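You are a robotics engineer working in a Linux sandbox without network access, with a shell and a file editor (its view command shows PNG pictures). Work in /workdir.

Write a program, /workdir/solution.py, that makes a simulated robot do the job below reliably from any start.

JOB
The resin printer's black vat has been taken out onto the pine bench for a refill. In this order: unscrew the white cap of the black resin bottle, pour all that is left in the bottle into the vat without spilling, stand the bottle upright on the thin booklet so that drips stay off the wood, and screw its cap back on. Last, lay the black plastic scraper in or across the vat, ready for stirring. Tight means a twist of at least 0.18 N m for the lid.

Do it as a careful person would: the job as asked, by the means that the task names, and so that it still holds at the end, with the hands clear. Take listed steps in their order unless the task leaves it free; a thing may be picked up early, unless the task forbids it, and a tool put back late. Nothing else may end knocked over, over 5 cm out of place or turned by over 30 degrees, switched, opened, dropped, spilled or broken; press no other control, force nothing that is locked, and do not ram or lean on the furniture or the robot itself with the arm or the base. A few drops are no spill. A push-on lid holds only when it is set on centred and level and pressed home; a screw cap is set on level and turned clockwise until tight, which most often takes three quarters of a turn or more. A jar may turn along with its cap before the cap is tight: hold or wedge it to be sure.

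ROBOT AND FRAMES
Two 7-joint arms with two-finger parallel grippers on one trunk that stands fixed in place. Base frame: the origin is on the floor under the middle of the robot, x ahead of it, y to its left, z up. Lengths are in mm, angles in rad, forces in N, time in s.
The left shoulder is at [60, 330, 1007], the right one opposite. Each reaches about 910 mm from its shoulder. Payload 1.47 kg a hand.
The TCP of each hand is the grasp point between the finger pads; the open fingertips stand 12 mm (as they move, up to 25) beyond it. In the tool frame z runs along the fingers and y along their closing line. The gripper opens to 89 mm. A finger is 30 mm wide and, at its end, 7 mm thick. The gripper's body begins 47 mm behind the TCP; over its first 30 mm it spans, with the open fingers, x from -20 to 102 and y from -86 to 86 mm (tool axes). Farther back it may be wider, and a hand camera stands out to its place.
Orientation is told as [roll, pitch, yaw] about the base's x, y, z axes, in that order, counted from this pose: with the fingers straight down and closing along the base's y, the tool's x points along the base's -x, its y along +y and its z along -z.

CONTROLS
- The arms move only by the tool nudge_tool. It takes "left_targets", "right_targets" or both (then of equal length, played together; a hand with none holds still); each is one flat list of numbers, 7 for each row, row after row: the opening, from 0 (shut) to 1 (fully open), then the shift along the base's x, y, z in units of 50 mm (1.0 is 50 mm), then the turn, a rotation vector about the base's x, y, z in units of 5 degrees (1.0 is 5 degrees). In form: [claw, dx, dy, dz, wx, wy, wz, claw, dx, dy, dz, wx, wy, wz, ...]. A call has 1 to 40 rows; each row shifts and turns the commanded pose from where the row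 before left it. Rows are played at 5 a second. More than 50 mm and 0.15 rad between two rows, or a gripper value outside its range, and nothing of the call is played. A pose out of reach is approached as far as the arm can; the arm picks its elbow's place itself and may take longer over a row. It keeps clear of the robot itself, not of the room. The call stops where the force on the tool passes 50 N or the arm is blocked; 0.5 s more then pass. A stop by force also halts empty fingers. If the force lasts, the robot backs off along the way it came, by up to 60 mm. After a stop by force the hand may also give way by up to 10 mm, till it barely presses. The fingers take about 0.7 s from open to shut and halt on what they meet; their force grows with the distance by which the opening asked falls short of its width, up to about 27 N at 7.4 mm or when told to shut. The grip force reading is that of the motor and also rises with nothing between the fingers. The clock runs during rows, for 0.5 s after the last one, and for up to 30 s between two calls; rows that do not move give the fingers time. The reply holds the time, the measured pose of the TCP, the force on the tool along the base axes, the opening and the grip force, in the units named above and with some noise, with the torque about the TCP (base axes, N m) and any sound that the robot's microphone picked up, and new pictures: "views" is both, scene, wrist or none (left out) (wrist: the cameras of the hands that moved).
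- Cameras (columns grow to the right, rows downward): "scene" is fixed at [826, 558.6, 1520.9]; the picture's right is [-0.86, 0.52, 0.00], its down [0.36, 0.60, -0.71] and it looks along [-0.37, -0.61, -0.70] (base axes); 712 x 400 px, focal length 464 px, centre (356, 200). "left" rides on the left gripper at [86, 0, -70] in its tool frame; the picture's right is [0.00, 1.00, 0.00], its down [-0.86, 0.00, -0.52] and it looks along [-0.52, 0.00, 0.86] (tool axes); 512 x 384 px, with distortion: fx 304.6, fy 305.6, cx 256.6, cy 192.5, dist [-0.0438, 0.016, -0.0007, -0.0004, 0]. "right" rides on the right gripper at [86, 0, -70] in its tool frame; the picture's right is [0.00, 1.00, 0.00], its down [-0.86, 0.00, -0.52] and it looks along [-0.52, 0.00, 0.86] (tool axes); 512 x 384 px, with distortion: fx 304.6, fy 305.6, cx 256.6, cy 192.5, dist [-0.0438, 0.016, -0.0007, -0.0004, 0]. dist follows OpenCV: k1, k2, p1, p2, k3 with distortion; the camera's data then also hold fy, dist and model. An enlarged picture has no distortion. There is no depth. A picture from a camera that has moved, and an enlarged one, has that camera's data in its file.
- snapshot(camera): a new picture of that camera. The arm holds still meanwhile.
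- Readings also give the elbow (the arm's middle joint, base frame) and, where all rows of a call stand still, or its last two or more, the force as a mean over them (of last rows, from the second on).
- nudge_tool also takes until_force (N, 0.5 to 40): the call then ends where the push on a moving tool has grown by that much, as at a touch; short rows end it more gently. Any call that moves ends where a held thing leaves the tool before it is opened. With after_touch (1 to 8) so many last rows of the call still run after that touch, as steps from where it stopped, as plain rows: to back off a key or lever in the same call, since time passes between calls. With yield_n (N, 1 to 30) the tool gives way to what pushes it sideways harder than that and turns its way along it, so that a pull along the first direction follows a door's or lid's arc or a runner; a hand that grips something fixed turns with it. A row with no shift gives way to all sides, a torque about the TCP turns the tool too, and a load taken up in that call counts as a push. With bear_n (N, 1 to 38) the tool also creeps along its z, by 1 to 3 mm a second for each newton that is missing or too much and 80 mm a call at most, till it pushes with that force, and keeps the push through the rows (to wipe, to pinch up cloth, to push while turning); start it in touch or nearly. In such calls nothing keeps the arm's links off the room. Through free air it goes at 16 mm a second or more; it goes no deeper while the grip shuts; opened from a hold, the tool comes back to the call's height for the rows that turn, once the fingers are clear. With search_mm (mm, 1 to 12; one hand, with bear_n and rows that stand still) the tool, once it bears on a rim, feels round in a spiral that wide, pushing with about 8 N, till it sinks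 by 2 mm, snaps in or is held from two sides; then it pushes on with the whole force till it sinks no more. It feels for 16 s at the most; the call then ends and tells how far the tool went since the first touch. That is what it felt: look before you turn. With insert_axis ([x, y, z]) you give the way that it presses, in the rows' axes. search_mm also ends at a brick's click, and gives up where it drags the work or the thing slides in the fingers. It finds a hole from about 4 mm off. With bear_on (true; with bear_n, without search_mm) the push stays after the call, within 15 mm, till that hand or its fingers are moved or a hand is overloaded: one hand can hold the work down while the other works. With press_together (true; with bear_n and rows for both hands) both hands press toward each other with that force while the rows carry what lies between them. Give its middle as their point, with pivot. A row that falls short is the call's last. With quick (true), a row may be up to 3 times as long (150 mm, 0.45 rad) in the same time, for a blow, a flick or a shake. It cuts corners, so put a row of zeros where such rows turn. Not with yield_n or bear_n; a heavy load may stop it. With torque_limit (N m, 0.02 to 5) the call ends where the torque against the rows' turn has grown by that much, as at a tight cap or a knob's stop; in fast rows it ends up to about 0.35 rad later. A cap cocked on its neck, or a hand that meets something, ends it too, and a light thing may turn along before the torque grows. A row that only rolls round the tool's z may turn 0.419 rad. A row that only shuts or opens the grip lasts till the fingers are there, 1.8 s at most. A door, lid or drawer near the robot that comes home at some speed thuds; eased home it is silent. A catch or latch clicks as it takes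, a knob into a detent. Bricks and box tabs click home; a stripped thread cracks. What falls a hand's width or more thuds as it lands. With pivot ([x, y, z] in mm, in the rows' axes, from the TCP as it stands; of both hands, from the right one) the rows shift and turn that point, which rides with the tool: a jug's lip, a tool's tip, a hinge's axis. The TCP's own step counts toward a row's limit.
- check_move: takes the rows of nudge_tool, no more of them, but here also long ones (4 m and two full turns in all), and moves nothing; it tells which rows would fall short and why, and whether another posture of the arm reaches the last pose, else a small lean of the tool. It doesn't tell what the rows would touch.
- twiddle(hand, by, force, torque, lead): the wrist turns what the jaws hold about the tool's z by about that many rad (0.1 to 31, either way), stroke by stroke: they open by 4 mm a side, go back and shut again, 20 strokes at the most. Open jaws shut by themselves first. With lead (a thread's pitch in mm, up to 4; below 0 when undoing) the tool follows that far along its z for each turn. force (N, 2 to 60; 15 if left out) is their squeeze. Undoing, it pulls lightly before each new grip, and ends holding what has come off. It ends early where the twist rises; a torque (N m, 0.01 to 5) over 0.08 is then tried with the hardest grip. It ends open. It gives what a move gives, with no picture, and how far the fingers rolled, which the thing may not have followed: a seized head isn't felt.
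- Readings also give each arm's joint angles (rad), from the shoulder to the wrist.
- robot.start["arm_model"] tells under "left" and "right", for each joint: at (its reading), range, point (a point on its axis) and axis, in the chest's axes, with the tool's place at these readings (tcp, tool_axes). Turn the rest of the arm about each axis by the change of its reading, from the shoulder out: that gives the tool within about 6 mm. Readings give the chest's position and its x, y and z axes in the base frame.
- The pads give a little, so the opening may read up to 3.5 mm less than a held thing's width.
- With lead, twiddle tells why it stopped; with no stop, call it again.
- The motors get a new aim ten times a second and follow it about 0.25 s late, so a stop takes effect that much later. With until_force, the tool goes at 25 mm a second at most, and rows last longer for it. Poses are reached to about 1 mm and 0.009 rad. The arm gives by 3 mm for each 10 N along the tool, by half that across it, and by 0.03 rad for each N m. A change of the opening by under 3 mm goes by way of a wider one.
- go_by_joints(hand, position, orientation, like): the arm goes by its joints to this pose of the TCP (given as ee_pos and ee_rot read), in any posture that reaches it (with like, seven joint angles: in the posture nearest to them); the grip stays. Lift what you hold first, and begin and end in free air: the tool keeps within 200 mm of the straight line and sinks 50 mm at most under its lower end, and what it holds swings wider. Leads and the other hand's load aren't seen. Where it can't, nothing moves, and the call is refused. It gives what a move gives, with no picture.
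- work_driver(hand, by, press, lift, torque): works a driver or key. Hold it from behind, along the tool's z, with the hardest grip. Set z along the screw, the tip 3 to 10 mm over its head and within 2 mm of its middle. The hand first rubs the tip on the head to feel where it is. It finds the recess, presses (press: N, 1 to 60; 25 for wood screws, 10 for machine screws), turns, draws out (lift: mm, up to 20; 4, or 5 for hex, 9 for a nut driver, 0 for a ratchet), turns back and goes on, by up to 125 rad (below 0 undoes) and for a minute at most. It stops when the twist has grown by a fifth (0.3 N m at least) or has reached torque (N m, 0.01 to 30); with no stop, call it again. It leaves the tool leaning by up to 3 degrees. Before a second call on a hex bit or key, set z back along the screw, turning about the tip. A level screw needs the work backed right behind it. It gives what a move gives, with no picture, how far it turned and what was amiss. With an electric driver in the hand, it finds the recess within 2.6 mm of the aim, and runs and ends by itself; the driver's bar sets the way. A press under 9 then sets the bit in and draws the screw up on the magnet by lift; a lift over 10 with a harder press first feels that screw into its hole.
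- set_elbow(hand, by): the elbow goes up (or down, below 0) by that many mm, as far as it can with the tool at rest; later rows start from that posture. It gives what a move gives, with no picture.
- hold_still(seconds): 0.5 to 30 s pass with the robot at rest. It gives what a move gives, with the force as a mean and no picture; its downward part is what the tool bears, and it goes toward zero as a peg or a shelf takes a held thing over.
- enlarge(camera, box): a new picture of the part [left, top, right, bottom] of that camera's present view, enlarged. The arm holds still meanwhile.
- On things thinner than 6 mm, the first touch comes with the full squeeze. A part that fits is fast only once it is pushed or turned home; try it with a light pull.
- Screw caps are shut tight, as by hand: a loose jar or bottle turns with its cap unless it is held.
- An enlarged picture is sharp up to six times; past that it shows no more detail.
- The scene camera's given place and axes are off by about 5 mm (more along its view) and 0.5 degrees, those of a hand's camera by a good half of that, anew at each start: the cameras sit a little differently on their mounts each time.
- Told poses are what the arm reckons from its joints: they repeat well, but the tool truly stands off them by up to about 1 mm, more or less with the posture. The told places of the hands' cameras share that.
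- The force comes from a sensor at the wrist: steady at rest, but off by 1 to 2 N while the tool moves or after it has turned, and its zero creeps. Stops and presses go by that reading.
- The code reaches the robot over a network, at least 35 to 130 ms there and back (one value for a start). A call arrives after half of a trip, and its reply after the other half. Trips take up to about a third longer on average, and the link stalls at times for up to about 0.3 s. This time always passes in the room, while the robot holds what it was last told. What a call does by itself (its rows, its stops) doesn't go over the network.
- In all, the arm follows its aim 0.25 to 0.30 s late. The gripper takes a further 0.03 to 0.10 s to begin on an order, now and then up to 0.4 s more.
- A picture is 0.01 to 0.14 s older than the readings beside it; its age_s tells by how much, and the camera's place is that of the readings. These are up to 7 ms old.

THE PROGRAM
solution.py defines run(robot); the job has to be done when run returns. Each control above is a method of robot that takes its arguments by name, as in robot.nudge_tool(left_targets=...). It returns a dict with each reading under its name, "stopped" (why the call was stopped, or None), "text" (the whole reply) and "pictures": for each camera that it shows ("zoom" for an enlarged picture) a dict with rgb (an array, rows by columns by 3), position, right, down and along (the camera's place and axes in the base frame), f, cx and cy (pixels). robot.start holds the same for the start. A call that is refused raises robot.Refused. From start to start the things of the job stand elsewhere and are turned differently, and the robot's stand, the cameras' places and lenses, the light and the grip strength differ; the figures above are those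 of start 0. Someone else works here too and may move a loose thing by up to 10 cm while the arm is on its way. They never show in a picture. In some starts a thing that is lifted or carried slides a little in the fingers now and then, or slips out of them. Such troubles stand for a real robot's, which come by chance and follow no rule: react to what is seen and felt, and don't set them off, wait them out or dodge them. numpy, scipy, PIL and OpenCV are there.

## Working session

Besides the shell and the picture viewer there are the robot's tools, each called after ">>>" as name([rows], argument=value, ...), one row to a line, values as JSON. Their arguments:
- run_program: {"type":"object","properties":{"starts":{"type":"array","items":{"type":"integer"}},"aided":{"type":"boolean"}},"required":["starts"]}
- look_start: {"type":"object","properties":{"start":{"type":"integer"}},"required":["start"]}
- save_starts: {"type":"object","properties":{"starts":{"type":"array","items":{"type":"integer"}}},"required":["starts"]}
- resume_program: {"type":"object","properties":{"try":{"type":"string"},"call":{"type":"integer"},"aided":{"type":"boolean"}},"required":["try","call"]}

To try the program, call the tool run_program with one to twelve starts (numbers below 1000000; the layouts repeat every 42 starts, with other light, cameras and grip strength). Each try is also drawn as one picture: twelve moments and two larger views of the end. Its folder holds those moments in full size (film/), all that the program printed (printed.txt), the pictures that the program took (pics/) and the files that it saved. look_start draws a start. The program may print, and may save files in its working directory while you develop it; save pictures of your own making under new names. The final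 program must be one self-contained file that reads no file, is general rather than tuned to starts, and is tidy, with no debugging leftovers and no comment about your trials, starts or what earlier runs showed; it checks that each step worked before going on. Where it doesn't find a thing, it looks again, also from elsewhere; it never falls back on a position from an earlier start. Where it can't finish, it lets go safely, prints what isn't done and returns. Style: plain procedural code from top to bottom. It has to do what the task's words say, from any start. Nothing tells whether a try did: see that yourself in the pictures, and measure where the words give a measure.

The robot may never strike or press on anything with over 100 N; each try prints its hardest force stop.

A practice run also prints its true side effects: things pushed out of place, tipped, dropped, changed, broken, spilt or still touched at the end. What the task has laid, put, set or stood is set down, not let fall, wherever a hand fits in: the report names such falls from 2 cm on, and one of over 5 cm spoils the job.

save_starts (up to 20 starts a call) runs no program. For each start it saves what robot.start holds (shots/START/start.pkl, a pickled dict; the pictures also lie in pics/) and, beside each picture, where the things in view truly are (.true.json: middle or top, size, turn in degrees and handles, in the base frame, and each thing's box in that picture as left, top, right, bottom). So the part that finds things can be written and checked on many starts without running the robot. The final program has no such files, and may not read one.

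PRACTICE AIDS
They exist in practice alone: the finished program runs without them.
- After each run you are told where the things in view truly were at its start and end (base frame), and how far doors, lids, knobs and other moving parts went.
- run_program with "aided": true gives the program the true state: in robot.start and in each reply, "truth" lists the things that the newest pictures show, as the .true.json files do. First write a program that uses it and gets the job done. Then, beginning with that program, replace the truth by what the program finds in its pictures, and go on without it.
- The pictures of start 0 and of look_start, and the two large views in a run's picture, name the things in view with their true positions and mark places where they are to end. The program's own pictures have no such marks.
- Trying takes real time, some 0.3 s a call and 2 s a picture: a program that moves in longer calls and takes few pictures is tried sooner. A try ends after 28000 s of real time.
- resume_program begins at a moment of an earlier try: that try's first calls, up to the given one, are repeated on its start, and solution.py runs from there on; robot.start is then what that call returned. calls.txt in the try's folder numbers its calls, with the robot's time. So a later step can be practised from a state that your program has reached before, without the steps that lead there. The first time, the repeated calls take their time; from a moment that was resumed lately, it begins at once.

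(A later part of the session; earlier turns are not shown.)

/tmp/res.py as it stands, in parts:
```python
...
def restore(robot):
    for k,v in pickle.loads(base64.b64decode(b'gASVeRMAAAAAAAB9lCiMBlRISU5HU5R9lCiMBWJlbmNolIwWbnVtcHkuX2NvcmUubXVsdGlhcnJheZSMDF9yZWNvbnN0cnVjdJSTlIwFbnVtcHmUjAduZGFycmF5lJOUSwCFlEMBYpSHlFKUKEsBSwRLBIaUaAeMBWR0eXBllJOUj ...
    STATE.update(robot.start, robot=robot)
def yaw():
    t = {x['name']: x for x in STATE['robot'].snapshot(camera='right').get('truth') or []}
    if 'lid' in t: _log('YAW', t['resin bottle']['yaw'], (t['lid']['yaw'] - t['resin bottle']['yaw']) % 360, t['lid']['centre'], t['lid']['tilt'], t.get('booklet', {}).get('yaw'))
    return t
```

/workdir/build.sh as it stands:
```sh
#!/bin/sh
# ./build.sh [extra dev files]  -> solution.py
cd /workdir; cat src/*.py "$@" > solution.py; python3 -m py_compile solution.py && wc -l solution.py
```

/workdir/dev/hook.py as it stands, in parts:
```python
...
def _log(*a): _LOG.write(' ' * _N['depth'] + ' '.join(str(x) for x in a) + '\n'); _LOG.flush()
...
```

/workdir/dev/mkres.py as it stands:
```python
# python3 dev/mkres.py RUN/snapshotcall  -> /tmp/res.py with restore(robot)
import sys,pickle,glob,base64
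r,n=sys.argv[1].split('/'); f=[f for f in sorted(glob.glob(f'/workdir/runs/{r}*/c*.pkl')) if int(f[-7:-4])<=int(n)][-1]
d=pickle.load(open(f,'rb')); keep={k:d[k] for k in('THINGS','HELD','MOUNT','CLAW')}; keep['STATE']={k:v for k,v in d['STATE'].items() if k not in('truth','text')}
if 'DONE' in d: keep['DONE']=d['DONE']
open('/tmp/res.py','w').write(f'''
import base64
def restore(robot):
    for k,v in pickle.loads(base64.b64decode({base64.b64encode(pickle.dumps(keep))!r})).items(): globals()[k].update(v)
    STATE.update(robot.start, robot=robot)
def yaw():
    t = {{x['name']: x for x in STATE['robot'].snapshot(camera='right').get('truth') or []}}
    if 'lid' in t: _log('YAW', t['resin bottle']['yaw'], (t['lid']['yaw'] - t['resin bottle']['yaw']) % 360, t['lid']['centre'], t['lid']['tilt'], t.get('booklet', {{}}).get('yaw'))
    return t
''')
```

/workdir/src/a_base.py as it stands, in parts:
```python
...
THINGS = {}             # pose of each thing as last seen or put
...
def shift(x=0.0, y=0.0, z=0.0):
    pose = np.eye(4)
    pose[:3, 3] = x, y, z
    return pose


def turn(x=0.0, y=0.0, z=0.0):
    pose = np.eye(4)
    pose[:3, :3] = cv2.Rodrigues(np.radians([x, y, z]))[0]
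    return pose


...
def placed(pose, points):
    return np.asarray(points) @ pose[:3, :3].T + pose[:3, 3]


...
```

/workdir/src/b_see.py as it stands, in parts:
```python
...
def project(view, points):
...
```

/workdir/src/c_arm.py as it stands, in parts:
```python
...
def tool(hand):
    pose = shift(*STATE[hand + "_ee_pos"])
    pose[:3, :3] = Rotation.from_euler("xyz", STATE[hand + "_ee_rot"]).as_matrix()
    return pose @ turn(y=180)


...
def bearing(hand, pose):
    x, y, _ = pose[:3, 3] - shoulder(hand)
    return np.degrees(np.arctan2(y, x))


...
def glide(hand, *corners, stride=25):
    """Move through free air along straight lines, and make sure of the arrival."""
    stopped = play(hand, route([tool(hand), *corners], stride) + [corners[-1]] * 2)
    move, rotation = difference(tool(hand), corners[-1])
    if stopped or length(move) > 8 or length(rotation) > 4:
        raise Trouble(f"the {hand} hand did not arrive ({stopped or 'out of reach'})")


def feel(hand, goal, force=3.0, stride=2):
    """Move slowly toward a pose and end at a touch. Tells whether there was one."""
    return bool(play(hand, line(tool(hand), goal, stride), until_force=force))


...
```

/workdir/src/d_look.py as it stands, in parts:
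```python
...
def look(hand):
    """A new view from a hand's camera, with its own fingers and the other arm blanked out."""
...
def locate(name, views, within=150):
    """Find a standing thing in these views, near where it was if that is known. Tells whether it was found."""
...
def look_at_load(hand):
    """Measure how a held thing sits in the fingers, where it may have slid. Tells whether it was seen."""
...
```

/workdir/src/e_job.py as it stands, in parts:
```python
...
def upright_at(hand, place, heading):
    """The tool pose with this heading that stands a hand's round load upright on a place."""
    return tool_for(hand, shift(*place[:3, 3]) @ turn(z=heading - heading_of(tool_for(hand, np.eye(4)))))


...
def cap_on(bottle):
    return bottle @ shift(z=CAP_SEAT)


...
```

>>> run_program(starts=[0,1,2,3,4,7], aided=true)

```text
start 0: the program ran to its end; ended at 394 s after 211 calls; force stops 0; side effects: none; picture: runs/015_start0/film.png
truly, at the start (base frame, mm): resin bottle middle [685.0, 228.0, 859.0], turned 125.0 degrees; resin vat middle [620.0, 50.0, 795.0], turned 90.0 degrees; booklet middle [699.0, -214.0, 782.0], turned 67.0 degrees; plastic scraper middle [784.0, 0.0, 786.0], turned -74.0 degrees; lid middle [685.0, 228.0, 933.0], turned 125.0 degrees
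truly, at the end (base frame, mm): resin bottle middle [693.0, -203.0, 863.0], turned 92.0 degrees; resin vat middle [620.0, 50.0, 795.0], turned 90.0 degrees; booklet middle [697.0, -213.0, 782.0], turned 67.0 degrees; plastic scraper middle [619.0, 52.0, 793.0], turned -89.0 degrees; lid middle [693.0, -203.0, 938.0], turned 106.0 degrees; plywood card middle [737.0, 372.0, 806.0], turned 1.0 degrees; plywood card middle [740.0, 373.0, 802.0], turned 1.0 degrees; plywood card middle [740.0, 373.0, 798.0], turned -1.0 degrees; wash and cure station door middle [951.0, 52.0, 1127.0], turned to 0.0 degrees (shut 0.0, open 110.0); plywood card middle [740.0, 374.0, 794.0], turned 0.0 degrees; plywood card middle [737.0, 372.0, 790.0], turned -1.0 degrees; plywood card middle [738.0, 371.0, 786.0], turned 0.0 degrees; plywood card middle [740.0, 372.0, 782.0], turned 1.0 degrees
truly, parts that move: wash and cure station door turns from 0 (shut) to 110 (open) degrees: 0 at the start, 0 to 0 on the way, 0 at the end; wash and cure station mode dial turns from 0 (shut) to 70 (open) degrees: -0 at the start, -0 to -0 on the way, -0 at the end; wash and cure station start button slides from 0 (shut) to 3 (open) mm: -0 at the start, -0 to -0 on the way, -0 at the end; wash and cure station power switch turns from -7 (shut) to 7 (open) degrees: -7 at the start, -7 to -7 on the way, -7 at the end; resin printer print button slides from 0 (shut) to 3 (open) mm: -0 at the start, -0 to -0 on the way, -0 at the end; tile case front clasp turns from 0 (shut) to 60 (open) degrees: -0 at the start, -0 to -0 on the way, -0 at the end
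seat_cap: the cap did not go over the neck
calls 211 time 393.6

start 1: the program ran to its end; ended at 402 s after 208 calls; force stops 0; side effects: none; picture: runs/015_start1/film.png
truly, at the start (base frame, mm): resin bottle middle [798.0, 116.0, 859.0], turned 3.0 degrees; resin vat middle [620.0, 100.0, 795.0], turned 90.0 degrees; booklet middle [752.0, -156.0, 782.0], turned -135.0 degrees; plastic scraper middle [776.0, -5.0, 786.0], turned 0.0 degrees
truly, at the end (base frame, mm): resin bottle middle [747.0, -151.0, 863.0], turned -21.0 degrees; resin vat middle [620.0, 100.0, 795.0], turned 90.0 degrees; booklet middle [750.0, -156.0, 782.0], turned -135.0 degrees; plastic scraper middle [619.0, 99.0, 793.0], turned 90.0 degrees; lid middle [747.0, -151.0, 938.0], turned -13.0 degrees; wash and cure station door middle [951.0, 102.0, 1127.0], turned to 0.0 degrees (shut 0.0, open 110.0); plywood card middle [737.0, 422.0, 806.0], turned 1.0 degrees; tile case front clasp middle [806.0, 543.0, 966.0], turned to -0.0 degrees (shut 0.0, open 60.0); plywood card middle [740.0, 423.0, 802.0], turned 1.0 degrees; plywood card middle [740.0, 423.0, 798.0], turned -1.0 degrees
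truly, parts that move: wash and cure station door turns from 0 (shut) to 110 (open) degrees: 0 at the start, 0 to 0 on the way, 0 at the end; tile case front clasp turns from 0 (shut) to 60 (open) degrees: -0 at the start, -0 to -0 on the way, -0 at the end; wash and cure station start button slides from 0 (shut) to 3 (open) mm: -0 at the start, -0 to -0 on the way, -0 at the end; wash and cure station power switch turns from -7 (shut) to 7 (open) degrees: -7 at the start, -7 to -7 on the way, -7 at the end; wash and cure station mode dial turns from 0 (shut) to 70 (open) degrees: -0 at the start, -0 to -0 on the way, -0 at the end
calls 208 time 401.5

start 2: the program ran to its end; ended at 243 s after 130 calls; force stops 0; side effects: resin bottle/cap is still touched; picture: runs/015_start2/film.png
truly, at the start (base frame, mm): resin bottle middle [706.0, 185.0, 859.0], turned 13.0 degrees; resin vat middle [570.0, 50.0, 795.0], turned 90.0 degrees; booklet middle [736.0, -193.0, 782.0], turned -168.0 degrees; plastic scraper middle [792.0, -14.0, 786.0], turned -175.0 degrees; lid middle [706.0, 185.0, 933.0], turned 13.0 degrees
truly, at the end (base frame, mm): resin bottle middle [735.0, -194.0, 863.0], turned -19.0 degrees; resin vat middle [570.0, 50.0, 795.0], turned 90.0 degrees; booklet middle [736.0, -193.0, 782.0], turned -168.0 degrees; plastic scraper middle [792.0, -14.0, 786.0], turned -175.0 degrees; lid middle [734.0, -195.0, 968.0], turned -109.0 degrees; wash and cure station power switch middle [895.0, -60.0, 826.0], turned to -7.0 degrees (shut -7.0, open 7.0); wash and cure station start button middle [897.0, -5.0, 832.0], slid to -0.0 (shut 0.0, open 3.0); wash and cure station door middle [901.0, 52.0, 1127.0], turned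 to 0.0 degrees (shut 0.0, open 110.0); tile case front clasp middle [756.0, 493.0, 966.0], turned to -0.0 degrees (shut 0.0, open 60.0); plywood card middle [687.0, 372.0, 806.0], turned 1.0 degrees; plywood card middle [690.0, 373.0, 802.0], turned 1.0 degrees; wash and cure station mode dial middle [889.0, 150.0, 844.0], turned to -0.0 degrees (shut 0.0, open 70.0); wash tub middle [1042.0, 55.0, 1105.0], turned -90.0 degrees; plywood card middle [690.0, 373.0, 798.0], turned -1.0 degrees; plywood card middle [687.0, 372.0, 790.0], turned -1.0 degrees; plywood card middle [688.0, 371.0, 786.0], turned 0.0 degrees
truly, parts that move: wash and cure station door turns from 0 (shut) to 110 (open) degrees: 0 at the start, 0 to 0 on the way, 0 at the end; tile case front clasp turns from 0 (shut) to 60 (open) degrees: -0 at the start, -0 to -0 on the way, -0 at the end; wash and cure station mode dial turns from 0 (shut) to 70 (open) degrees: -0 at the start, -0 to -0 on the way, -0 at the end; wash and cure station start button slides from 0 (shut) to 3 (open) mm: -0 at the start, -0 to -0 on the way, -0 at the end; wash and cure station power switch turns from -7 (shut) to 7 (open) degrees: -7 at the start, -7 to -7 on the way, -7 at the end; resin printer print button slides from 0 (shut) to 3 (open) mm: -0 at the start, -0 to -0 on the way, -0 at the end
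seat_cap: the cap did not go over the neck
seat_cap: the cap did not go over the neck
seat_cap: the cap did not go over the neck
not done: seat_cap
calls 130 time 243.4

start 3: the program ran to its end; ended at 191 s after 95 calls; force stops 0; side effects: resin bottle is still touched; picture: runs/015_start3/film.png
truly, at the start (base frame, mm): resin bottle middle [691.0, 78.0, 859.0], turned -94.0 degrees; resin vat middle [570.0, 0.0, 795.0], turned 90.0 degrees; booklet middle [595.0, -226.0, 782.0], turned -1.0 degrees; plastic scraper middle [763.0, -68.0, 786.0], turned -95.0 degrees; lid middle [691.0, 78.0, 933.0], turned -94.0 degrees
truly, at the end (base frame, mm): resin bottle middle [555.0, 13.0, 904.0], turned -89.0 degrees; resin vat middle [570.0, 0.0, 795.0], turned 90.0 degrees; booklet middle [595.0, -226.0, 782.0], turned -1.0 degrees; plastic scraper middle [763.0, -68.0, 786.0], turned -95.0 degrees; lid middle [695.0, 86.0, 788.0], turned -172.0 degrees; tile case front clasp middle [756.0, 443.0, 966.0], turned to -0.0 degrees (shut 0.0, open 60.0); wash and cure station mode dial middle [889.0, 100.0, 844.0], turned to -0.0 degrees (shut 0.0, open 70.0); plywood card middle [687.0, 322.0, 806.0], turned 1.0 degrees; plywood card middle [690.0, 323.0, 802.0], turned 1.0 degrees; plywood card middle [690.0, 323.0, 798.0], turned -1.0 degrees; wash and cure station start button middle [897.0, -55.0, 832.0], slid to -0.0 (shut 0.0, open 3.0); plywood card middle [687.0, 322.0, 790.0], turned -1.0 degrees; plywood card middle [688.0, 321.0, 786.0], turned 0.0 degrees; plywood card middle [690.0, 324.0, 794.0], turned 0.0 degrees; plywood card middle [690.0, 322.0, 782.0], turned 1.0 degrees; wash and cure station power switch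 middle [895.0, -110.0, 826.0], turned to -7.0 degrees (shut -7.0, open 7.0)
truly, parts that move: wash and cure station door turns from 0 (shut) to 110 (open) degrees: 0 at the start, 0 to 0 on the way, 0 at the end; tile case front clasp turns from 0 (shut) to 60 (open) degrees: -0 at the start, -0 to -0 on the way, -0 at the end; wash and cure station mode dial turns from 0 (shut) to 70 (open) degrees: -0 at the start, -0 to -0 on the way, -0 at the end; wash and cure station start button slides from 0 (shut) to 3 (open) mm: -0 at the start, -0 to -0 on the way, -0 at the end; wash and cure station power switch turns from -7 (shut) to 7 (open) degrees: -7 at the start, -7 to -7 on the way, -7 at the end; resin printer print button slides from 0 (shut) to 3 (open) mm: -0 at the start, -0 to -0 on the way, -0 at the end
stand_on_booklet: no clear way for the right hand
stand_on_booklet: no clear way for the right hand
stand_on_booklet: no clear way for the right hand
not done: stand_on_booklet
calls 95 time 191.3

start 4: the program ran to its end; ended at 403 s after 215 calls; force stops 0; side effects: none; picture: runs/015_start4/film.png
truly, at the start (base frame, mm): resin bottle middle [824.0, 137.0, 859.0], turned 29.0 degrees; resin vat middle [644.0, 115.0, 795.0], turned 82.0 degrees; booklet middle [691.0, -198.0, 782.0], turned -19.0 degrees; plastic scraper middle [776.0, -55.0, 786.0], turned 0.0 degrees
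truly, at the end (base frame, mm): resin bottle middle [687.0, -197.0, 863.0], turned -21.0 degrees; resin vat middle [644.0, 115.0, 795.0], turned 82.0 degrees; booklet middle [689.0, -197.0, 782.0], turned -20.0 degrees; plastic scraper middle [646.0, 115.0, 793.0], turned 82.0 degrees; lid middle [687.0, -197.0, 938.0], turned -16.0 degrees; plywood card middle [737.0, 372.0, 806.0], turned 1.0 degrees; plywood card middle [740.0, 373.0, 802.0], turned 1.0 degrees; plywood card middle [740.0, 373.0, 798.0], turned -1.0 degrees; wash and cure station door middle [951.0, 52.0, 1127.0], turned to 0.0 degrees (shut 0.0, open 110.0); plywood card middle [740.0, 374.0, 794.0], turned 0.0 degrees; plywood card middle [737.0, 372.0, 790.0], turned -1.0 degrees; plywood card middle [738.0, 371.0, 786.0], turned 0.0 degrees; plywood card middle [740.0, 372.0, 782.0], turned 1.0 degrees
truly, parts that move: wash and cure station door turns from 0 (shut) to 110 (open) degrees: 0 at the start, 0 to 0 on the way, 0 at the end; wash and cure station mode dial turns from 0 (shut) to 70 (open) degrees: -0 at the start, -0 to -0 on the way, -0 at the end; wash and cure station start button slides from 0 (shut) to 3 (open) mm: -0 at the start, -0 to -0 on the way, -0 at the end; wash and cure station power switch turns from -7 (shut) to 7 (open) degrees: -7 at the start, -7 to -7 on the way, -7 at the end; tile case front clasp turns from 0 (shut) to 60 (open) degrees: -0 at the start, -0 to -0 on the way, -0 at the end; resin printer print button slides from 0 (shut) to 3 (open) mm: -0 at the start, -0 to -0 on the way, -0 at the end
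calls 215 time 402.9

start 7: the program ran to its end; ended at 192 s after 95 calls; force stops 0; side effects: resin bottle is still touched; picture: runs/015_start7/film.png
truly, at the start (base frame, mm): resin bottle middle [597.0, 228.0, 859.0], turned 17.0 degrees; resin vat middle [620.0, 50.0, 795.0], turned 90.0 degrees; booklet middle [637.0, -177.0, 782.0], turned 64.0 degrees; plastic scraper middle [832.0, -141.0, 786.0], turned 139.0 degrees
truly, at the end (base frame, mm): resin bottle middle [607.0, 61.0, 905.0], turned 9.0 degrees; resin vat middle [620.0, 50.0, 795.0], turned 90.0 degrees; booklet middle [637.0, -177.0, 782.0], turned 64.0 degrees; plastic scraper middle [832.0, -141.0, 786.0], turned 139.0 degrees; lid middle [601.0, 226.0, 788.0], turned -73.0 degrees; wash and cure station mode dial middle [939.0, 150.0, 844.0], turned to -0.0 degrees (shut 0.0, open 70.0); plywood card middle [737.0, 372.0, 806.0], turned 1.0 degrees; wash and cure station start button middle [947.0, -5.0, 832.0], slid to -0.0 (shut 0.0, open 3.0); plywood card middle [740.0, 373.0, 802.0], turned 1.0 degrees; plywood card middle [740.0, 373.0, 798.0], turned -1.0 degrees; plywood card middle [737.0, 372.0, 790.0], turned -1.0 degrees; plywood card middle [738.0, 371.0, 786.0], turned 0.0 degrees; plywood card middle [740.0, 374.0, 794.0], turned 0.0 degrees; plywood card middle [740.0, 372.0, 782.0], turned 1.0 degrees; wash and cure station power switch middle [945.0, -60.0, 826.0], turned to -7.0 degrees (shut -7.0, open 7.0); wash and cure station door middle [951.0, 52.0, 1127.0], turned to 0.0 degrees (shut 0.0, open 110.0)
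truly, parts that move: wash and cure station door turns from 0 (shut) to 110 (open) degrees: 0 at the start, 0 to 0 on the way, 0 at the end; wash and cure station mode dial turns from 0 (shut) to 70 (open) degrees: -0 at the start, -0 to -0 on the way, -0 at the end; wash and cure station start button slides from 0 (shut) to 3 (open) mm: -0 at the start, -0 to -0 on the way, -0 at the end; wash and cure station power switch turns from -7 (shut) to 7 (open) degrees: -7 at the start, -7 to -7 on the way, -7 at the end; resin printer print button slides from 0 (shut) to 3 (open) mm: -0 at the start, -0 to -0 on the way, -0 at the end; tile case front clasp turns from 0 (shut) to 60 (open) degrees: -0 at the start, -0 to -0 on the way, -0 at the end
stand_on_booklet: no clear way for the right hand
stand_on_booklet: no clear way for the right hand
stand_on_booklet: no clear way for the right hand
not done: stand_on_booklet
calls 95 time 192.1
```

```bash
cd /workdir; grep -H "MOVED" runs/015*/log.txt | cut -c1-150; T=1 ./lg 015_start2 108 130; echo; T=1 ./lg 015_start0 108 135
```

```text
runs/015_start0/log.txt: ## MOVED lid [686.0, 229.0, 806.0] [686.0, 229.0, 788.0] 0
runs/015_start0/log.txt: ## MOVED resin bottle [696.0, -207.0, 880.0] [697.0, -207.0, 863.0] 0
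runs/015_start1/log.txt: ## MOVED lid [637.0, 275.0, 804.0] [638.0, 274.0, 788.0] 0
runs/015_start1/log.txt: ## MOVED resin bottle [750.0, -155.0, 879.0] [750.0, -153.0, 863.0] 0
runs/015_start2/log.txt: ## MOVED lid [705.0, 188.0, 798.0] [704.0, 188.0, 788.0] 0
runs/015_start2/log.txt: ## MOVED resin bottle [730.0, -195.0, 878.0] [735.0, -194.0, 863.0] 0
runs/015_start3/log.txt: ## MOVED lid [695.0, 87.0, 802.0] [695.0, 86.0, 788.0] 0
runs/015_start4/log.txt:  ## MOVED resin bottle [601.0, 282.0, 875.0] [604.0, 283.0, 859.0] 0
runs/015_start4/log.txt: ## MOVED lid [602.0, 284.0, 803.0] [603.0, 283.0, 788.0] 0
runs/015_start4/log.txt: ## MOVED resin bottle [691.0, -198.0, 880.0] [691.0, -197.0, 863.0] 0
runs/015_start7/log.txt: ## MOVED lid [601.0, 226.0, 804.0] [601.0, 226.0, 788.0] 0
 < cap <704,190,779 h-3 t0> ERR [-0.5 0.5 -1. ] [-16.3 -0.3 26.3]
 < take right 
 [109] r <698,185,826 h39 t40> F[-0.03,-0.08,-0.08] T[0.0,0.03,0.01] w35.7 
 [110] r <680,-204,1000 h12 t40> F[-0.09,-0.14,-0.2] T[0.01,-0.05,0.01] w35.1 
 < cap <684,-203,969 h-30 t0> ERR [ 0.1 -0.2 -1.3] truetilt 4 [-16.8 -0.1 26.2]
 < True bottle <734,-194,784 h-5 t0> ERR [-0.6 -0.2 0. ]
 [113] r <731,-196,983 h11 t40> F[0.16,-0.12,-0.34] T[0.01,-0.02,0.02] w35.1 
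 > set_down right <731,-195,962 h11 t40> 4
 [114] r <730,-195,984 h11 t40> F[-0.03,-0.09,-0.22] T[0.02,-0.01,0.02] w35.1 
 [115] r <731,-194,972 h11 t40> F[-0.2,-0.4,0.8] T[0.04,-0.05,0.03] w35.1 STOP 10 force on the
 < set_down False 
 [116] r <730,-195,989 h12 t39> F[-0.05,-0.12,-0.17] T[0.0,0.0,0.0] w35.1 
 !! seat_cap Trouble('the cap did not go over the neck')
> recover
> seat_cap
 [117] r <681,-205,1000 h11 t40> F[-0.16,-0.12,-0.12] T[-0.01,-0.01,-0.01] w35.1 
 < cap <686,-205,969 h-30 t0> ERR [ 0.6 0.2 -1.5] truetilt 4 [-16.5 0.1 26.5]
 < True bottle <734,-194,784 h-3 t0> ERR [-0.6 -0.4 0. ]
 [120] r <730,-194,983 h11 t40> F[0.13,-0.01,-0.21] T[-0.01,-0.01,0.01] w35.1 
 > set_down right <730,-195,962 h11 t40> 4
 [121] r <730,-194,983 h11 t40> F[0.0,-0.08,-0.31] T[0.01,-0.04,-0.01] w35.1 
 [122] r <731,-196,972 h11 t40> F[0.2,0.2,0.7] T[-0.01,-0.01,-0.02] w35.1 STOP 9 force on the
 < set_down False 
 [123] r <730,-195,990 h11 t40> F[0.07,-0.01,0.12] T[0.01,0.07,0.02] w35.1 
 !! seat_cap Trouble('the cap did not go over the neck')
> recover
> seat_cap
 [124] r <682,-205,999 h11 t39> F[-0.23,0.05,0.14] T[0.0,0.04,0.01] w35.1 
 < cap <685,-204,968 h-30 t0> ERR [ 0.5 -0.1 -2. ] truetilt 4 [-16.9 0.1 26.3]
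 < True bottle <734,-194,784 h-8 t0> ERR [-0.7 -0.3 0. ]
 [127] r <730,-195,984 h11 t40> F[0.13,0.1,0.11] T[0.01,0.0,0.01] w35.1 
 > set_down right <730,-195,962 h11 t40> 4
 [128] r <731,-194,984 h11 t39> F[-0.05,0.05,0.05] T[-0.01,0.02,-0.01] w35.1 
 [129] r <730,-194,972 h11 t40> F[0.0,-0.3,0.8] T[0.03,0.02,0.03] w35.1 STOP 10 force on the
 < set_down False 
 [130] r <731,-196,989 h11 t40> F[0.0,0.03,-0.09] T[0.0,-0.02,0.0] w35.1 
 !! seat_cap Trouble('the cap did not go over the neck')

 [108] r <683,226,809 h42 t40> F[0.0,0.1,0.3] T[-0.04,0.02,-0.01] w55.6 
 < True cap <686,228,780 h6 t0> ERR [ 0.4 -0.8 0. ]
 [110] r <683,226,810 h42 t40> F[-0.24,-0.17,0.2] T[0.0,-0.01,-0.01] w35.3 
 < cap <686,228,779 h6 t0> ERR [ 1. -0.9 -1.2] [-17.3 0.4 25.9]
 < take right 
 [112] r <681,224,826 h42 t40> F[-0.19,-0.01,0.01] T[-0.01,0.01,0.0] w35.3 
 [113] r <578,-214,1000 h12 t40> F[-0.4,0.5,0.2] T[-0.05,-0.01,-0.05] w35.3 
 [114] r <644,-216,1000 h11 t40> F[-0.01,0.18,0.21] T[-0.01,0.04,0.0] w35.3 
 < cap <648,-216,968 h-26 t0> ERR [-0.1 -1.5 -1.6] [-17.7 0.5 26.4]
 < True bottle <696,-208,784 h2 t0> ERR [-0.6 -0.7 0. ]
 [117] r <693,-208,984 h11 t40> F[0.21,0.23,0.07] T[-0.01,0.04,-0.01] w35.3 
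 > set_down right <693,-208,963 h11 t40> 4
 [118] r <693,-208,984 h11 t40> F[-0.25,0.16,0.13] T[-0.01,-0.04,-0.03] w35.3 
 [119] r <693,-207,972 h11 t40> F[0.0,0.0,0.7] T[0.0,0.01,0.02] w35.3 STOP 9 force on the
 < set_down False 
 [120] r <693,-207,990 h11 t40> F[0.04,-0.05,0.19] T[-0.03,-0.01,-0.02] w35.3 
 !! seat_cap Trouble('the cap did not go over the neck')
> recover
> seat_cap
 [121] r <644,-217,1000 h11 t40> F[0.13,0.0,0.01] T[-0.01,0.05,0.01] w35.3 
 < cap <647,-217,968 h-25 t0> ERR [ 0.2 -1.3 -2.6] [-18. 0.6 26.7]
 < True bottle <696,-208,784 h1 t0> ERR [-0.5 -1.1 0. ]
 [124] r <693,-208,985 h11 t40> F[0.3,0.09,-0.1] T[-0.03,0.02,-0.01] w35.3 
 > set_down right <693,-208,963 h11 t40> 4
 [125] r <693,-208,986 h11 t40> F[0.17,-0.13,0.06] T[0.01,0.02,0.02] w35.3 
 [126] r <693,-208,962 h11 t40> F[0.2,-0.1,0.9] T[-0.02,0.04,-0.01] w35.3 STOP 15 force on the
 < set_down True 
 [127] r <693,-208,962 h11 t40> F[0.36,0.08,0.09] T[-0.01,0.02,-0.01] w56.1 
> tighten_cap
 < screwing_plan (40,10.85,28) 
 > screw_stroke 40 _ 18 0.13
 < True bottle <696,-208,784 h0 t0> ERR [ 0.2 -0.9 0. ]
 [129] r <693,-210,960 h39 t40> F[-0.22,0.38,-0.08] T[-0.06,0.01,-0.03] w56.1 
 [130] r <693,-210,960 h39 t40> F[0.02,0.43,0.24] T[-0.06,0.01,-0.04] w34.9 
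 [131] r <692,-211,959 h39 t40> F[0.97,1.5,11.9] T[0.01,-0.15,-0.04] w34.9 
 [132] r <692,-211,959 h39 t40> F[1.32,0.64,16.02] T[0.08,-0.16,0.01] w34.9 
 [133] r <691,-206,958 h-17 t40> F[0.6,-0.2,21.7] T[0.02,-0.07,0.02] w34.9 
 [134] r <690,-206,959 h-17 t40> F[0.4,0.2,0.7] T[-0.01,0.02,-0.03] w34.9 
 [135] r <690,-206,958 h-17 t40> F[0.34,0.07,-0.11] T[-0.02,0.03,-0.02] w54.0 
 < screw_stroke False 
 > screw_stroke 40 _ 18 0.13
```

```bash
cd /workdir && ./lg 015_start7 52 84; echo;  ./lg 015_start3 76 84
```

```text
 [52] l <602,226,805 h50 t0> F[-0.4,0.2,0.6] w35.2 STOP 11 force on the
 < set_down True 
 [53] l <602,226,805 h50 t0> F[-0.19,0.19,0.12] w54.4 
 [54] l <602,226,870 h50 t0> F[-0.18,-0.03,-0.21] w54.4 
 [55] l <560,231,1159 h-15 t49> F[0.5,0.22,1.01] w54.4 
 [56] go_b l <560,230,1160 h-15 t49> F[0.7,0.5,0.7] w54.4 
> pour
 ## MOVED lid [601.0,226.0,804.0] [601.0,226.0,788.0] 0
 < True vat <618,53,780 h91 t0> ERR [-1.6 3.2 0. ] 0.5
 [58] r <642,-42,914 h52 t81> F[-0.36,-0.36,-1.13] w69.1 
 [59] r <607,61,914 h52 t81> F[-0.13,-0.18,-1.43] w69.1 
 < bottle <608,62,825 h13 t0> ERR [ 0.6 0.9 -0.8] truetilt 1 [-87.6 -0.1 16.1]
 [61] r <571,95,912 h43 t80> F[0.7,0.2,-1.9] w69.1 
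 < True vat <618,53,780 h90 t0> ERR [-2.3 3.2 0. ] -0.1
 < bottle <523,136,850 h16 t45> ERR [-0.6 1.4 -0.4] truetilt 44 [-87.8 -2. 14.8]
 [64] r <562,108,900 h23 t81> F[0.9,1.0,-1.7] w69.1 
 [65] hold r <562,108,900 h23 t81> F[0.79,0.89,-1.71] w69.1 
 < load 1.71 
 < bottle <502,168,874 h152 t73> ERR [-0.1 0.1 -0.7] truetilt 73 [-87.7 0.3 14.3]
 [67] r <567,110,900 h-67 t81> F[1.0,1.4,-1.5] w69.1 
 [68] hold r <567,110,901 h-67 t81> F[1.05,1.31,-1.56] w69.1 
 < load 1.56 
 < bottle <508,176,906 h130 t86> ERR [-0.8 0.3 -0.6] truetilt 93 [-87.5 0.1 14.9]
 [70] r <575,108,898 h-104 t81> F[1.2,1.7,-1.2] w69.1 
 [71] hold r <575,108,899 h-104 t81> F[1.34,1.71,-1.02] w69.1 
 < load 1.02 
 < bottle <523,175,926 h115 t72> ERR [0.2 1.3 0.5] truetilt 108 [-87.5 -0.5 16.1]
 [73] r <591,100,892 h-117 t81> F[1.7,2.1,-0.6] w69.1 
 [74] hold r <591,100,892 h-117 t81> F[1.73,2.01,-0.38] w69.1 
 < load 0.38 
 < bottle <552,160,944 h103 t54> ERR [-0.7 1.2 -0.2] truetilt 126 [-87.6 0.2 15.4]
 [76] r <614,86,914 h-122 t80> F[2.0,2.2,-0.3] w69.1 
 [77] hold r <614,86,914 h-122 t80> F[1.97,2.21,-0.31] w69.1 
 < load 0.31 
 [78] hold r <614,86,914 h-122 t80> F[2.08,2.29,-0.28] w69.1 
 < load 0.28 
 [79] hold r <614,86,914 h-122 t80> F[2.21,2.35,-0.2] w69.1 
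 < load 0.20 
 [80] hold r <614,86,914 h-122 t80> F[2.28,2.32,-0.17] w69.1 
 < load 0.17 
 [81] hold r <614,86,914 h-122 t80> F[2.06,2.3,-0.09] w69.1 
 < load 0.09 
 [82] hold r <614,86,914 h-122 t80> F[2.02,2.32,-0.23] w69.1 
 < load 0.23 
 [83] r <606,61,914 h53 t81> F[-0.2,-0.4,-0.7] w69.1 
> stand_on_booklet
 > find booklet

 [76] r <563,38,914 h-124 t81> F[0.5,0.2,-1.2] w70.4 
 [77] hold r <563,38,914 h-124 t81> F[0.48,0.13,-1.24] w70.4 
 < load 1.24 
 [78] hold r <563,38,914 h-124 t81> F[0.36,0.1,-1.12] w70.4 
 < load 1.12 
 [79] hold r <563,38,914 h-124 t81> F[0.41,0.25,-1.17] w70.4 
 < load 1.17 
 [80] hold r <563,38,914 h-124 t81> F[0.35,0.32,-1.1] w70.4 
 < load 1.10 
 [81] hold r <563,38,914 h-124 t81> F[0.3,0.38,-1.02] w70.4 
 < load 1.02 
 [82] hold r <563,38,914 h-124 t81> F[0.34,0.29,-1.11] w70.4 
 < load 1.11 
 [83] r <555,13,914 h52 t81> F[-0.2,-0.1,-0.7] w70.4 
> stand_on_booklet
 > find booklet
```

```bash
cd /workdir && A=1 ./lg 015_start7 83 88; A=1 ./lg 015_start3 83 88; grep -h "booklet.*ERR" runs/015_start0/log.txt | head -5;  grep -h "booklet.*ERR" runs/015_start1/log.txt | head -5
```

```text
 [83] r <606,61,914 h53 t81> F[-0.2,-0.4,-0.7] w69.1 
> stand_on_booklet
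 > find booklet
 [84] snap right
 [85] snap left
 > locate booklet _ 1000
 < search ((0.56,<636,-173,780 h66 t0>),(0.53,<714,376,780 h6 t0>),(0.52,<786,376,780 h174 t0>)) 
 < fit (<638,-176,780 h64 t0>,0.39,1.00) 
 < fit (<712,378,780 h7 t0>,1.27,0.19) 
 < fit (<784,375,780 h-179 t0>,1.00,0.47) 
 < True booklet <784,375,780 h-179 t0> ERR [147.3 552. 0. ] -63.1
 [86] r <606,61,914 h53 t81> F[-0.27,-0.43,-0.63] w69.1 
 > look_at_load right
 [87] snap right
 < fit (<608,63,825 h14 t0>,0.74,0.68) 
 < bottle <608,63,825 h14 t0> ERR [ 0.6 1.3 -0.8] truetilt 1 [-87.3 0.4 16.5]
 > travel right <783,374,889 h58 t80>
 !! travel Trouble('no clear way for the right hand')
> recover
> stand_on_booklet
 > find booklet
 [88] snap right
 [83] r <555,13,914 h52 t81> F[-0.2,-0.1,-0.7] w70.4 
> stand_on_booklet
 > find booklet
 [84] snap right
 [85] snap left
 > locate booklet _ 1000
 < search ((0.49,<729,319,780 h0 t0>),(0.46,<591,-227,780 h0 t0>),(0.43,<588,-197,780 h0 t0>)) 
 < fit (<732,322,780 h0 t0>,1.10,0.43) 
 < fit (<593,-224,780 h-1 t0>,0.29,1.00) 
 < fit (<594,-197,780 h-1 t0>,0.27,0.79) 
 < True booklet <732,322,780 h0 t0> ERR [136.9 548.4 0. ] 1.5
 [86] r <555,13,914 h52 t81> F[0.06,0.01,-0.78] w70.4 
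 > look_at_load right
 [87] snap right
 < fit (<555,14,825 h35 t0>,0.74,0.71) 
 < bottle <555,14,825 h35 t0> ERR [-0.1 0.5 -0.4] truetilt 1 [-88.7 -0.2 15. ]
 > travel right <732,322,890 h58 t81>
 !! travel Trouble('no clear way for the right hand')
> recover
> stand_on_booklet
 > find booklet
 [88] snap right
< True booklet <698,-212,780 h66 t0> ERR [-0.7  2.1  0. ] -0.7 truetilt 0
  < True booklet <697,-207,780 h67 t0> ERR [-1.5  7.3  0. ] 0.0 truetilt 0
 < True booklet <698,-208,780 h67 t0> ERR [-1.3  5.8  0. ] -0.2 truetilt 0
 < True booklet <699,-214,780 h67 t0> ERR [-0.  -0.5  0. ] -0.0 truetilt 0
< True booklet <753,-155,780 h45 t0> ERR [1.4 1.  0. ] 0.0 truetilt 0
  < True booklet <750,-154,780 h45 t0> ERR [-2.2  1.5  0. ] 0.3 truetilt 0
 < True booklet <749,-154,780 h45 t0> ERR [-2.7  2.   0. ] 0.2 truetilt 0
 < True booklet <753,-155,780 h45 t0> ERR [1.4 0.6 0. ] -0.8 truetilt 0
```

```bash
cd /workdir && cat > dev/cands.py <<'EOF'
import re,glob,sys,numpy as np,collections
T=collections.defaultdict(list);F=collections.defaultdict(list);S=collections.defaultdict(list);L=collections.defaultdict(list)
for f in sorted(sum([glob.glob(f'/workdir/runs/{a}*/log.txt') for a in sys.argv[1:]],[])):
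    s=open(f).read()
    for m in re.finditer(r'> locate (\w+).*\n *< search (.*)\n((?: *< fit .*\n)*) *< (\w+) \w+ <(-?\d+),(-?\d+).*ERR \[(.*?)\]',s):
        n=m[1]; e=np.array(m[7].split(),float); true=np.array([int(m[5]),int(m[6])])-e[:2]
        sc=[float(x) for x in re.findall(r'\((\d\.\d+),<',m[2])]
        for c,(x,y,seen,q) in zip(sc,re.findall(r'fit \(<(-?\d+),(-?\d+).*?>,([\d.]+),([\d.]+)',m[3])):
            d=np.hypot(int(x)-true[0],int(y)-true[1]); (T if d<9 else F)[n].append((float(q),float(seen),c,round(d),f.split('/')[3]))
    for m in re.finditer(r'> still_there (\w+).*\n *< fit \(<.*?>,([\d.]+),([\d.]+).*\n *< (\w+)',s): S[m[1]].append((float(m[3]),float(m[2]),m[4][0]))
    for m in re.finditer(r'< fit \(<.*?>,([\d.]+),([\d.]+).*\n *< (bottle|cap|scraper) <.*ERR \[(.*?)\]',s): L[m[3]].append((float(m[2]),float(m[1]),round(float(np.linalg.norm(np.array(m[4].split(),float))))))
for n in T:
    print(n,'true worst',sorted(T[n])[:4],'minseen',sorted(t[1] for t in T[n])[:4],'minscore',sorted(t[2] for t in T[n])[:3]); print('   false best',sorted([x for x in F[n] if x[1]>.25])[-5:]); print('   still',sorted(S[n])[:5],'load',sorted(L[n])[:4],sorted(L[n],key=lambda x:x[2])[-3:])
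EOF
python3 dev/cands.py 015 012 011
```

```text
bottle true worst [(0.52, 1.0, 0.26, 0, '015_start4'), (0.56, 1.0, 0.39, 0, '015_start4'), (0.56, 4.0, 0.53, 1, '015_start4'), (0.58, 3.11, 0.32, 1, '015_start0')] minseen [0.88, 0.89, 0.89, 0.91] minscore [0.17, 0.22, 0.25]
   false best [(0.21, 1.0, 0.12, 53, '015_start1'), (0.21, 1.18, 0.3, 30, '011_start5'), (0.22, 1.0, 0.11, 20, '011_start5'), (0.23, 0.5, 0.14, 30, '015_start2'), (0.23, 0.65, 0.11, 32, '015_start4')]
   still [(0.38, 0.77, 'T'), (0.42, 0.74, 'T'), (0.43, 0.76, 'T'), (0.44, 0.74, 'T'), (0.45, 0.74, 'T')] load [(0.03, 0.79, 2), (0.04, 0.76, 2), (0.05, 0.74, 2), (0.07, 0.68, 5)] [(0.62, 0.61, 4), (0.64, 0.61, 4), (0.07, 0.68, 5)]
vat true worst [(0.52, 3.76, 0.81, 1, '015_start0'), (0.53, 1.83, 0.75, 3, '011_start5'), (0.53, 3.61, 0.87, 3, '015_start4'), (0.54, 1.76, 0.58, 1, '015_start4')] minseen [1.74, 1.76, 1.76, 1.77] minscore [0.45, 0.51, 0.58]
   false best [(0.37, 3.6, 0.52, 17, '012_start23'), (0.39, 3.33, 0.48, 15, '015_start1'), (0.4, 1.39, 0.51, 44, '011_start5'), (0.44, 3.9, 0.52, 19, '012_start7'), (0.51, 3.9, 0.53, 19, '015_start7')]
   still [(0.52, 0.69, 'T'), (0.65, 0.86, 'T'), (0.72, 0.71, 'T'), (0.72, 0.71, 'T'), (0.73, 0.73, 'T')] load [] []
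booklet true worst [(0.54, 1.41, 0.54, 0, '015_start0'), (0.8, 3.79, 0.79, 2, '015_start4'), (0.81, 1.46, 0.62, 2, '015_start1'), (0.82, 3.74, 0.78, 2, '015_start0')] minseen [0.29, 0.3, 0.3, 0.36] minscore [0.46, 0.47, 0.47]
   false best [(0.79, 0.27, 0.43, 29, '015_start3'), (0.79, 0.81, 0.34, 36, '015_start4'), (0.81, 0.44, 0.34, 93, '015_start4'), (0.95, 0.3, 0.44, 24, '015_start3'), (0.95, 0.3, 0.44, 24, '015_start3')]
   still [(1.0, 0.61, 'T'), (1.0, 0.63, 'T'), (1.0, 0.64, 'T'), (1.0, 0.66, 'T'), (1.0, 0.7, 'T')] load [] []
scraper true worst [(0.55, 1.98, 0.76, 2, '015_start4'), (0.66, 3.96, 0.5, 2, '015_start4'), (0.66, 3.96, 0.79, 2, '015_start4'), (0.87, 1.0, 0.72, 1, '011_start5')] minseen [0.64, 0.64, 0.75, 0.75] minscore [0.4, 0.42, 0.47]
   false best [(0.5, 2.25, 0.64, 81, '015_start4'), (0.5, 2.34, 0.62, 81, '015_start0'), (0.51, 2.11, 0.58, 75, '015_start1'), (0.69, 0.36, 0.57, 80, '011_start5'), (0.75, 0.35, 0.56, 80, '011_start5')]
   still [(0.62, 0.49, 'T'), (0.66, 0.49, 'T'), (0.79, 0.6, 'T'), (0.85, 0.64, 'T'), (0.86, 0.76, 'T')] load [(0.0, 0.14, 8), (0.0, 0.21, 1), (0.0, 0.35, 1), (0.17, 0.48, 1)] [(0.78, 0.23, 7), (0.58, 0.2, 8), (0.0, 0.14, 8)]
cap true worst [(0.91, 2.0, 0.82, 2, '012_start23'), (0.92, 2.0, 0.81, 1, '015_start2'), (0.96, 1.06, 0.76, 1, '015_start1'), (0.97, 2.0, 0.82, 2, '011_start5')] minseen [1.0, 1.0, 1.0, 1.0] minscore [0.73, 0.74, 0.74]
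   false best [(0.34, 1.0, 0.41, 190, '012_start7'), (0.35, 1.44, 0.42, 160, '015_start2'), (0.35, 1.73, 0.48, 170, '012_start23'), (0.36, 1.0, 0.39, 189, '015_start0'), (0.36, 1.0, 0.44, 209, '015_start1')]
   still [(0.64, 1.0, 'T'), (0.81, 1.0, 'T'), (0.87, 1.0, 'T'), (0.96, 1.0, 'T'), (0.96, 1.0, 'T')] load [(0.7, 0.67, 1), (0.72, 0.67, 2), (0.76, 0.64, 2), (0.76, 0.66, 1)] [(0.93, 0.6, 2), (0.77, 0.69, 3), (0.78, 0.59, 4)]
```

```bash
cd /workdir && python3 dev/mkres.py 015_start2/112 && cat > /tmp/x.py <<'EOF'
def run(robot):
    restore(robot); look_at_load('right'); locate('bottle',[look('right')])
    heading=bearing('right',THINGS['bottle']); seat=upright_at('right',cap_on(THINGS['bottle']),heading); R=turn(z=heading)[:3,:3]
    glide('right',shift(z=30)@seat,stride=12); glide('right',shift(z=17)@seat,stride=6)
    v=look('left'); uv=project(v,placed(THINGS['bottle'],[[0,0,160]]))[0]; _log('uv',uv)
    try:
        p=robot.enlarge(camera='left',box=[int(uv[0]-40),int(uv[1]-30),int(uv[0]+40),int(uv[1]+30)])['pictures']['zoom']; cv2.imwrite('zoom.png',p['rgb'][...,::-1])
    except Exception as e: _log(e)
    out=[]
    for a in (-3,-2,-1,0,1,2):
        for b in (-2,-1,0,1,2):
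            g=shift(*(R@[a,b,0]))@seat
            glide('right',shift(z=18)@g,stride=6); hit=feel('right',shift(z=6.5)@g,2.0)
            d=R.T@(tool('right')-seat)[:3,3]; out.append([a,b,*d,hit]); _log('PECK',np.array(out[-1]))
            glide('right',shift(z=18)@g,stride=6)
        t=yaw(); _log('BOTTLE',t['resin bottle']['centre'])
EOF
./build.sh dev/hook.py /tmp/res.py /tmp/x.py
```

```text
1409 solution.py
```

>>> resume_program(try="015_start2", call=112, aided=true)

```text
start 2: the program ran to its end; ended at 346 s after 102 calls; force stops 0; side effects: resin bottle/cap is still touched; picture: runs/016_start2/film.png
truly, at the start (base frame, mm): resin bottle middle [706.0, 185.0, 859.0], turned 13.0 degrees; resin vat middle [570.0, 50.0, 795.0], turned 90.0 degrees; booklet middle [736.0, -193.0, 782.0], turned -168.0 degrees; plastic scraper middle [792.0, -14.0, 786.0], turned -175.0 degrees; lid middle [706.0, 185.0, 933.0], turned 13.0 degrees
truly, at the end (base frame, mm): resin bottle middle [736.0, -194.0, 863.0], turned -19.0 degrees; resin vat middle [570.0, 50.0, 795.0], turned 90.0 degrees; booklet middle [736.0, -193.0, 782.0], turned -167.0 degrees; plastic scraper middle [792.0, -14.0, 786.0], turned -175.0 degrees; lid middle [735.0, -192.0, 956.0], turned -109.0 degrees; wash and cure station power switch middle [895.0, -60.0, 826.0], turned to -7.0 degrees (shut -7.0, open 7.0); wash and cure station start button middle [897.0, -5.0, 832.0], slid to -0.0 (shut 0.0, open 3.0); wash and cure station door middle [901.0, 52.0, 1127.0], turned to 0.0 degrees (shut 0.0, open 110.0); tile case front clasp middle [756.0, 493.0, 966.0], turned to -0.0 degrees (shut 0.0, open 60.0); wash and cure station mode dial middle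 [889.0, 150.0, 844.0], turned to -0.0 degrees (shut 0.0, open 70.0); plywood card middle [687.0, 372.0, 806.0], turned 1.0 degrees; plywood card middle [690.0, 373.0, 802.0], turned 1.0 degrees; wash tub middle [1042.0, 55.0, 1105.0], turned -90.0 degrees; plywood card middle [690.0, 373.0, 798.0], turned -1.0 degrees; plywood card middle [687.0, 372.0, 790.0], turned -1.0 degrees; plywood card middle [688.0, 371.0, 786.0], turned 0.0 degrees
truly, parts that move: wash and cure station door turns from 0 (shut) to 110 (open) degrees: 0 at the start, 0 to 0 on the way, 0 at the end; wash and cure station mode dial turns from 0 (shut) to 70 (open) degrees: -0 at the start, -0 to -0 on the way, -0 at the end; wash and cure station start button slides from 0 (shut) to 3 (open) mm: -0 at the start, -0 to -0 on the way, -0 at the end; wash and cure station power switch turns from -7 (shut) to 7 (open) degrees: -7 at the start, -7 to -7 on the way, -7 at the end; resin printer print button slides from 0 (shut) to 3 (open) mm: -0 at the start, -0 to -0 on the way, -0 at the end; tile case front clasp turns from 0 (shut) to 60 (open) degrees: -0 at the start, -0 to -0 on the way, -0 at the end
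```

```bash
cd /workdir && grep "PECK\|BOTTLE\|ERR\|YAW" runs/016_start2/log.txt | tr -s ' ' | cut -c1-80 | paste - - 
```

```text
< cap <684,-203,968 h-30 t0> ERR [ 0.1 0. -1.5] truetilt 4 [-16.6 -0.4 26.3]	< True bottle <734,-194,784 h-5 t0> ERR [-0.6 0. 0. ] truetilt 0
PECK [-3. -2. -2.8 -2.5 12.2 1. ]	PECK [-3. -1. -2.6 -0.5 12.4 1. ]
PECK [-3. 0. -2.8 0.3 12.3 1. ]	PECK [-3. 1. -3.3 1. 12.4 1. ]
PECK [-3. 2. -2.5 2.1 12.7 1. ]	YAW -20.0 271.0 [730.0, -193.0, 956.0] 4 -168.0
BOTTLE [735.0, -194.0, 863.0]	PECK [-2. -2. -1.6 -2. 12.3 1. ]
PECK [-2. -1. -1.7 -0.6 12.4 1. ]	PECK [-2. 0. -1.7 0.4 12.3 1. ]
PECK [-2. 1. -1.4 0.9 12.4 1. ]	PECK [-2. 2. -1.8 1.6 12.4 1. ]
YAW -19.0 270.0 [731.0, -193.0, 957.0] 4 -168.0	BOTTLE [735.0, -194.0, 863.0]
PECK [-1. -2. -1. -2.1 12.6 1. ]	PECK [-1. -1. -1.1 -0.4 12.4 1. ]
PECK [-1. 0. -0.7 -0.1 12.5 1. ]	PECK [-1. 1. -1. 1.2 12.2 1. ]
PECK [-1. 2. -0.7 1.5 12.2 1. ]	YAW -20.0 271.0 [732.0, -192.0, 956.0] 4 -168.0
BOTTLE [735.0, -194.0, 863.0]	PECK [ 0. -2. 0.4 -2.4 12.3 1. ]
PECK [ 0. -1. 0. -0.8 12.5 1. ]	PECK [ 0. 0. 0.1 -0.5 12.5 1. ]
PECK [ 0. 1. 0.4 0.7 12.3 1. ]	PECK [ 0. 2. -0.6 2.4 12.6 1. ]
YAW -19.0 270.0 [734.0, -193.0, 956.0] 4 -167.0	BOTTLE [735.0, -194.0, 863.0]
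PECK [ 1. -2. 0.7 -1.8 12.3 1. ]	PECK [ 1. -1. 1.1 -0.9 12.3 1. ]
PECK [ 1. 0. 0.8 0.4 12.4 1. ]	PECK [ 1. 1. 0.7 1.5 12.2 1. ]
PECK [ 1. 2. 1.4 2.1 12.1 1. ]	YAW -19.0 270.0 [735.0, -192.0, 957.0] 4 -167.0
BOTTLE [736.0, -194.0, 863.0]	PECK [ 2. -2. 1.8 -1.8 12.1 1. ]
PECK [ 2. -1. 2.2 -1.2 11.4 1. ]	PECK [2. 0. 2.3 0.1 6.1 0. ]
PECK [2. 1. 1.8 0.9 6.3 0. ]	PECK [ 2. 2. 2.2 2.2 12.1 1. ]
YAW -19.0 270.0 [735.0, -192.0, 956.0] 4 -167.0	BOTTLE [736.0, -194.0, 863.0]
```

View /workdir/runs/016_start2/zoom.png

```text
The path /workdir/runs/016_start2/zoom.png does not exist. Please provide a valid path.
```

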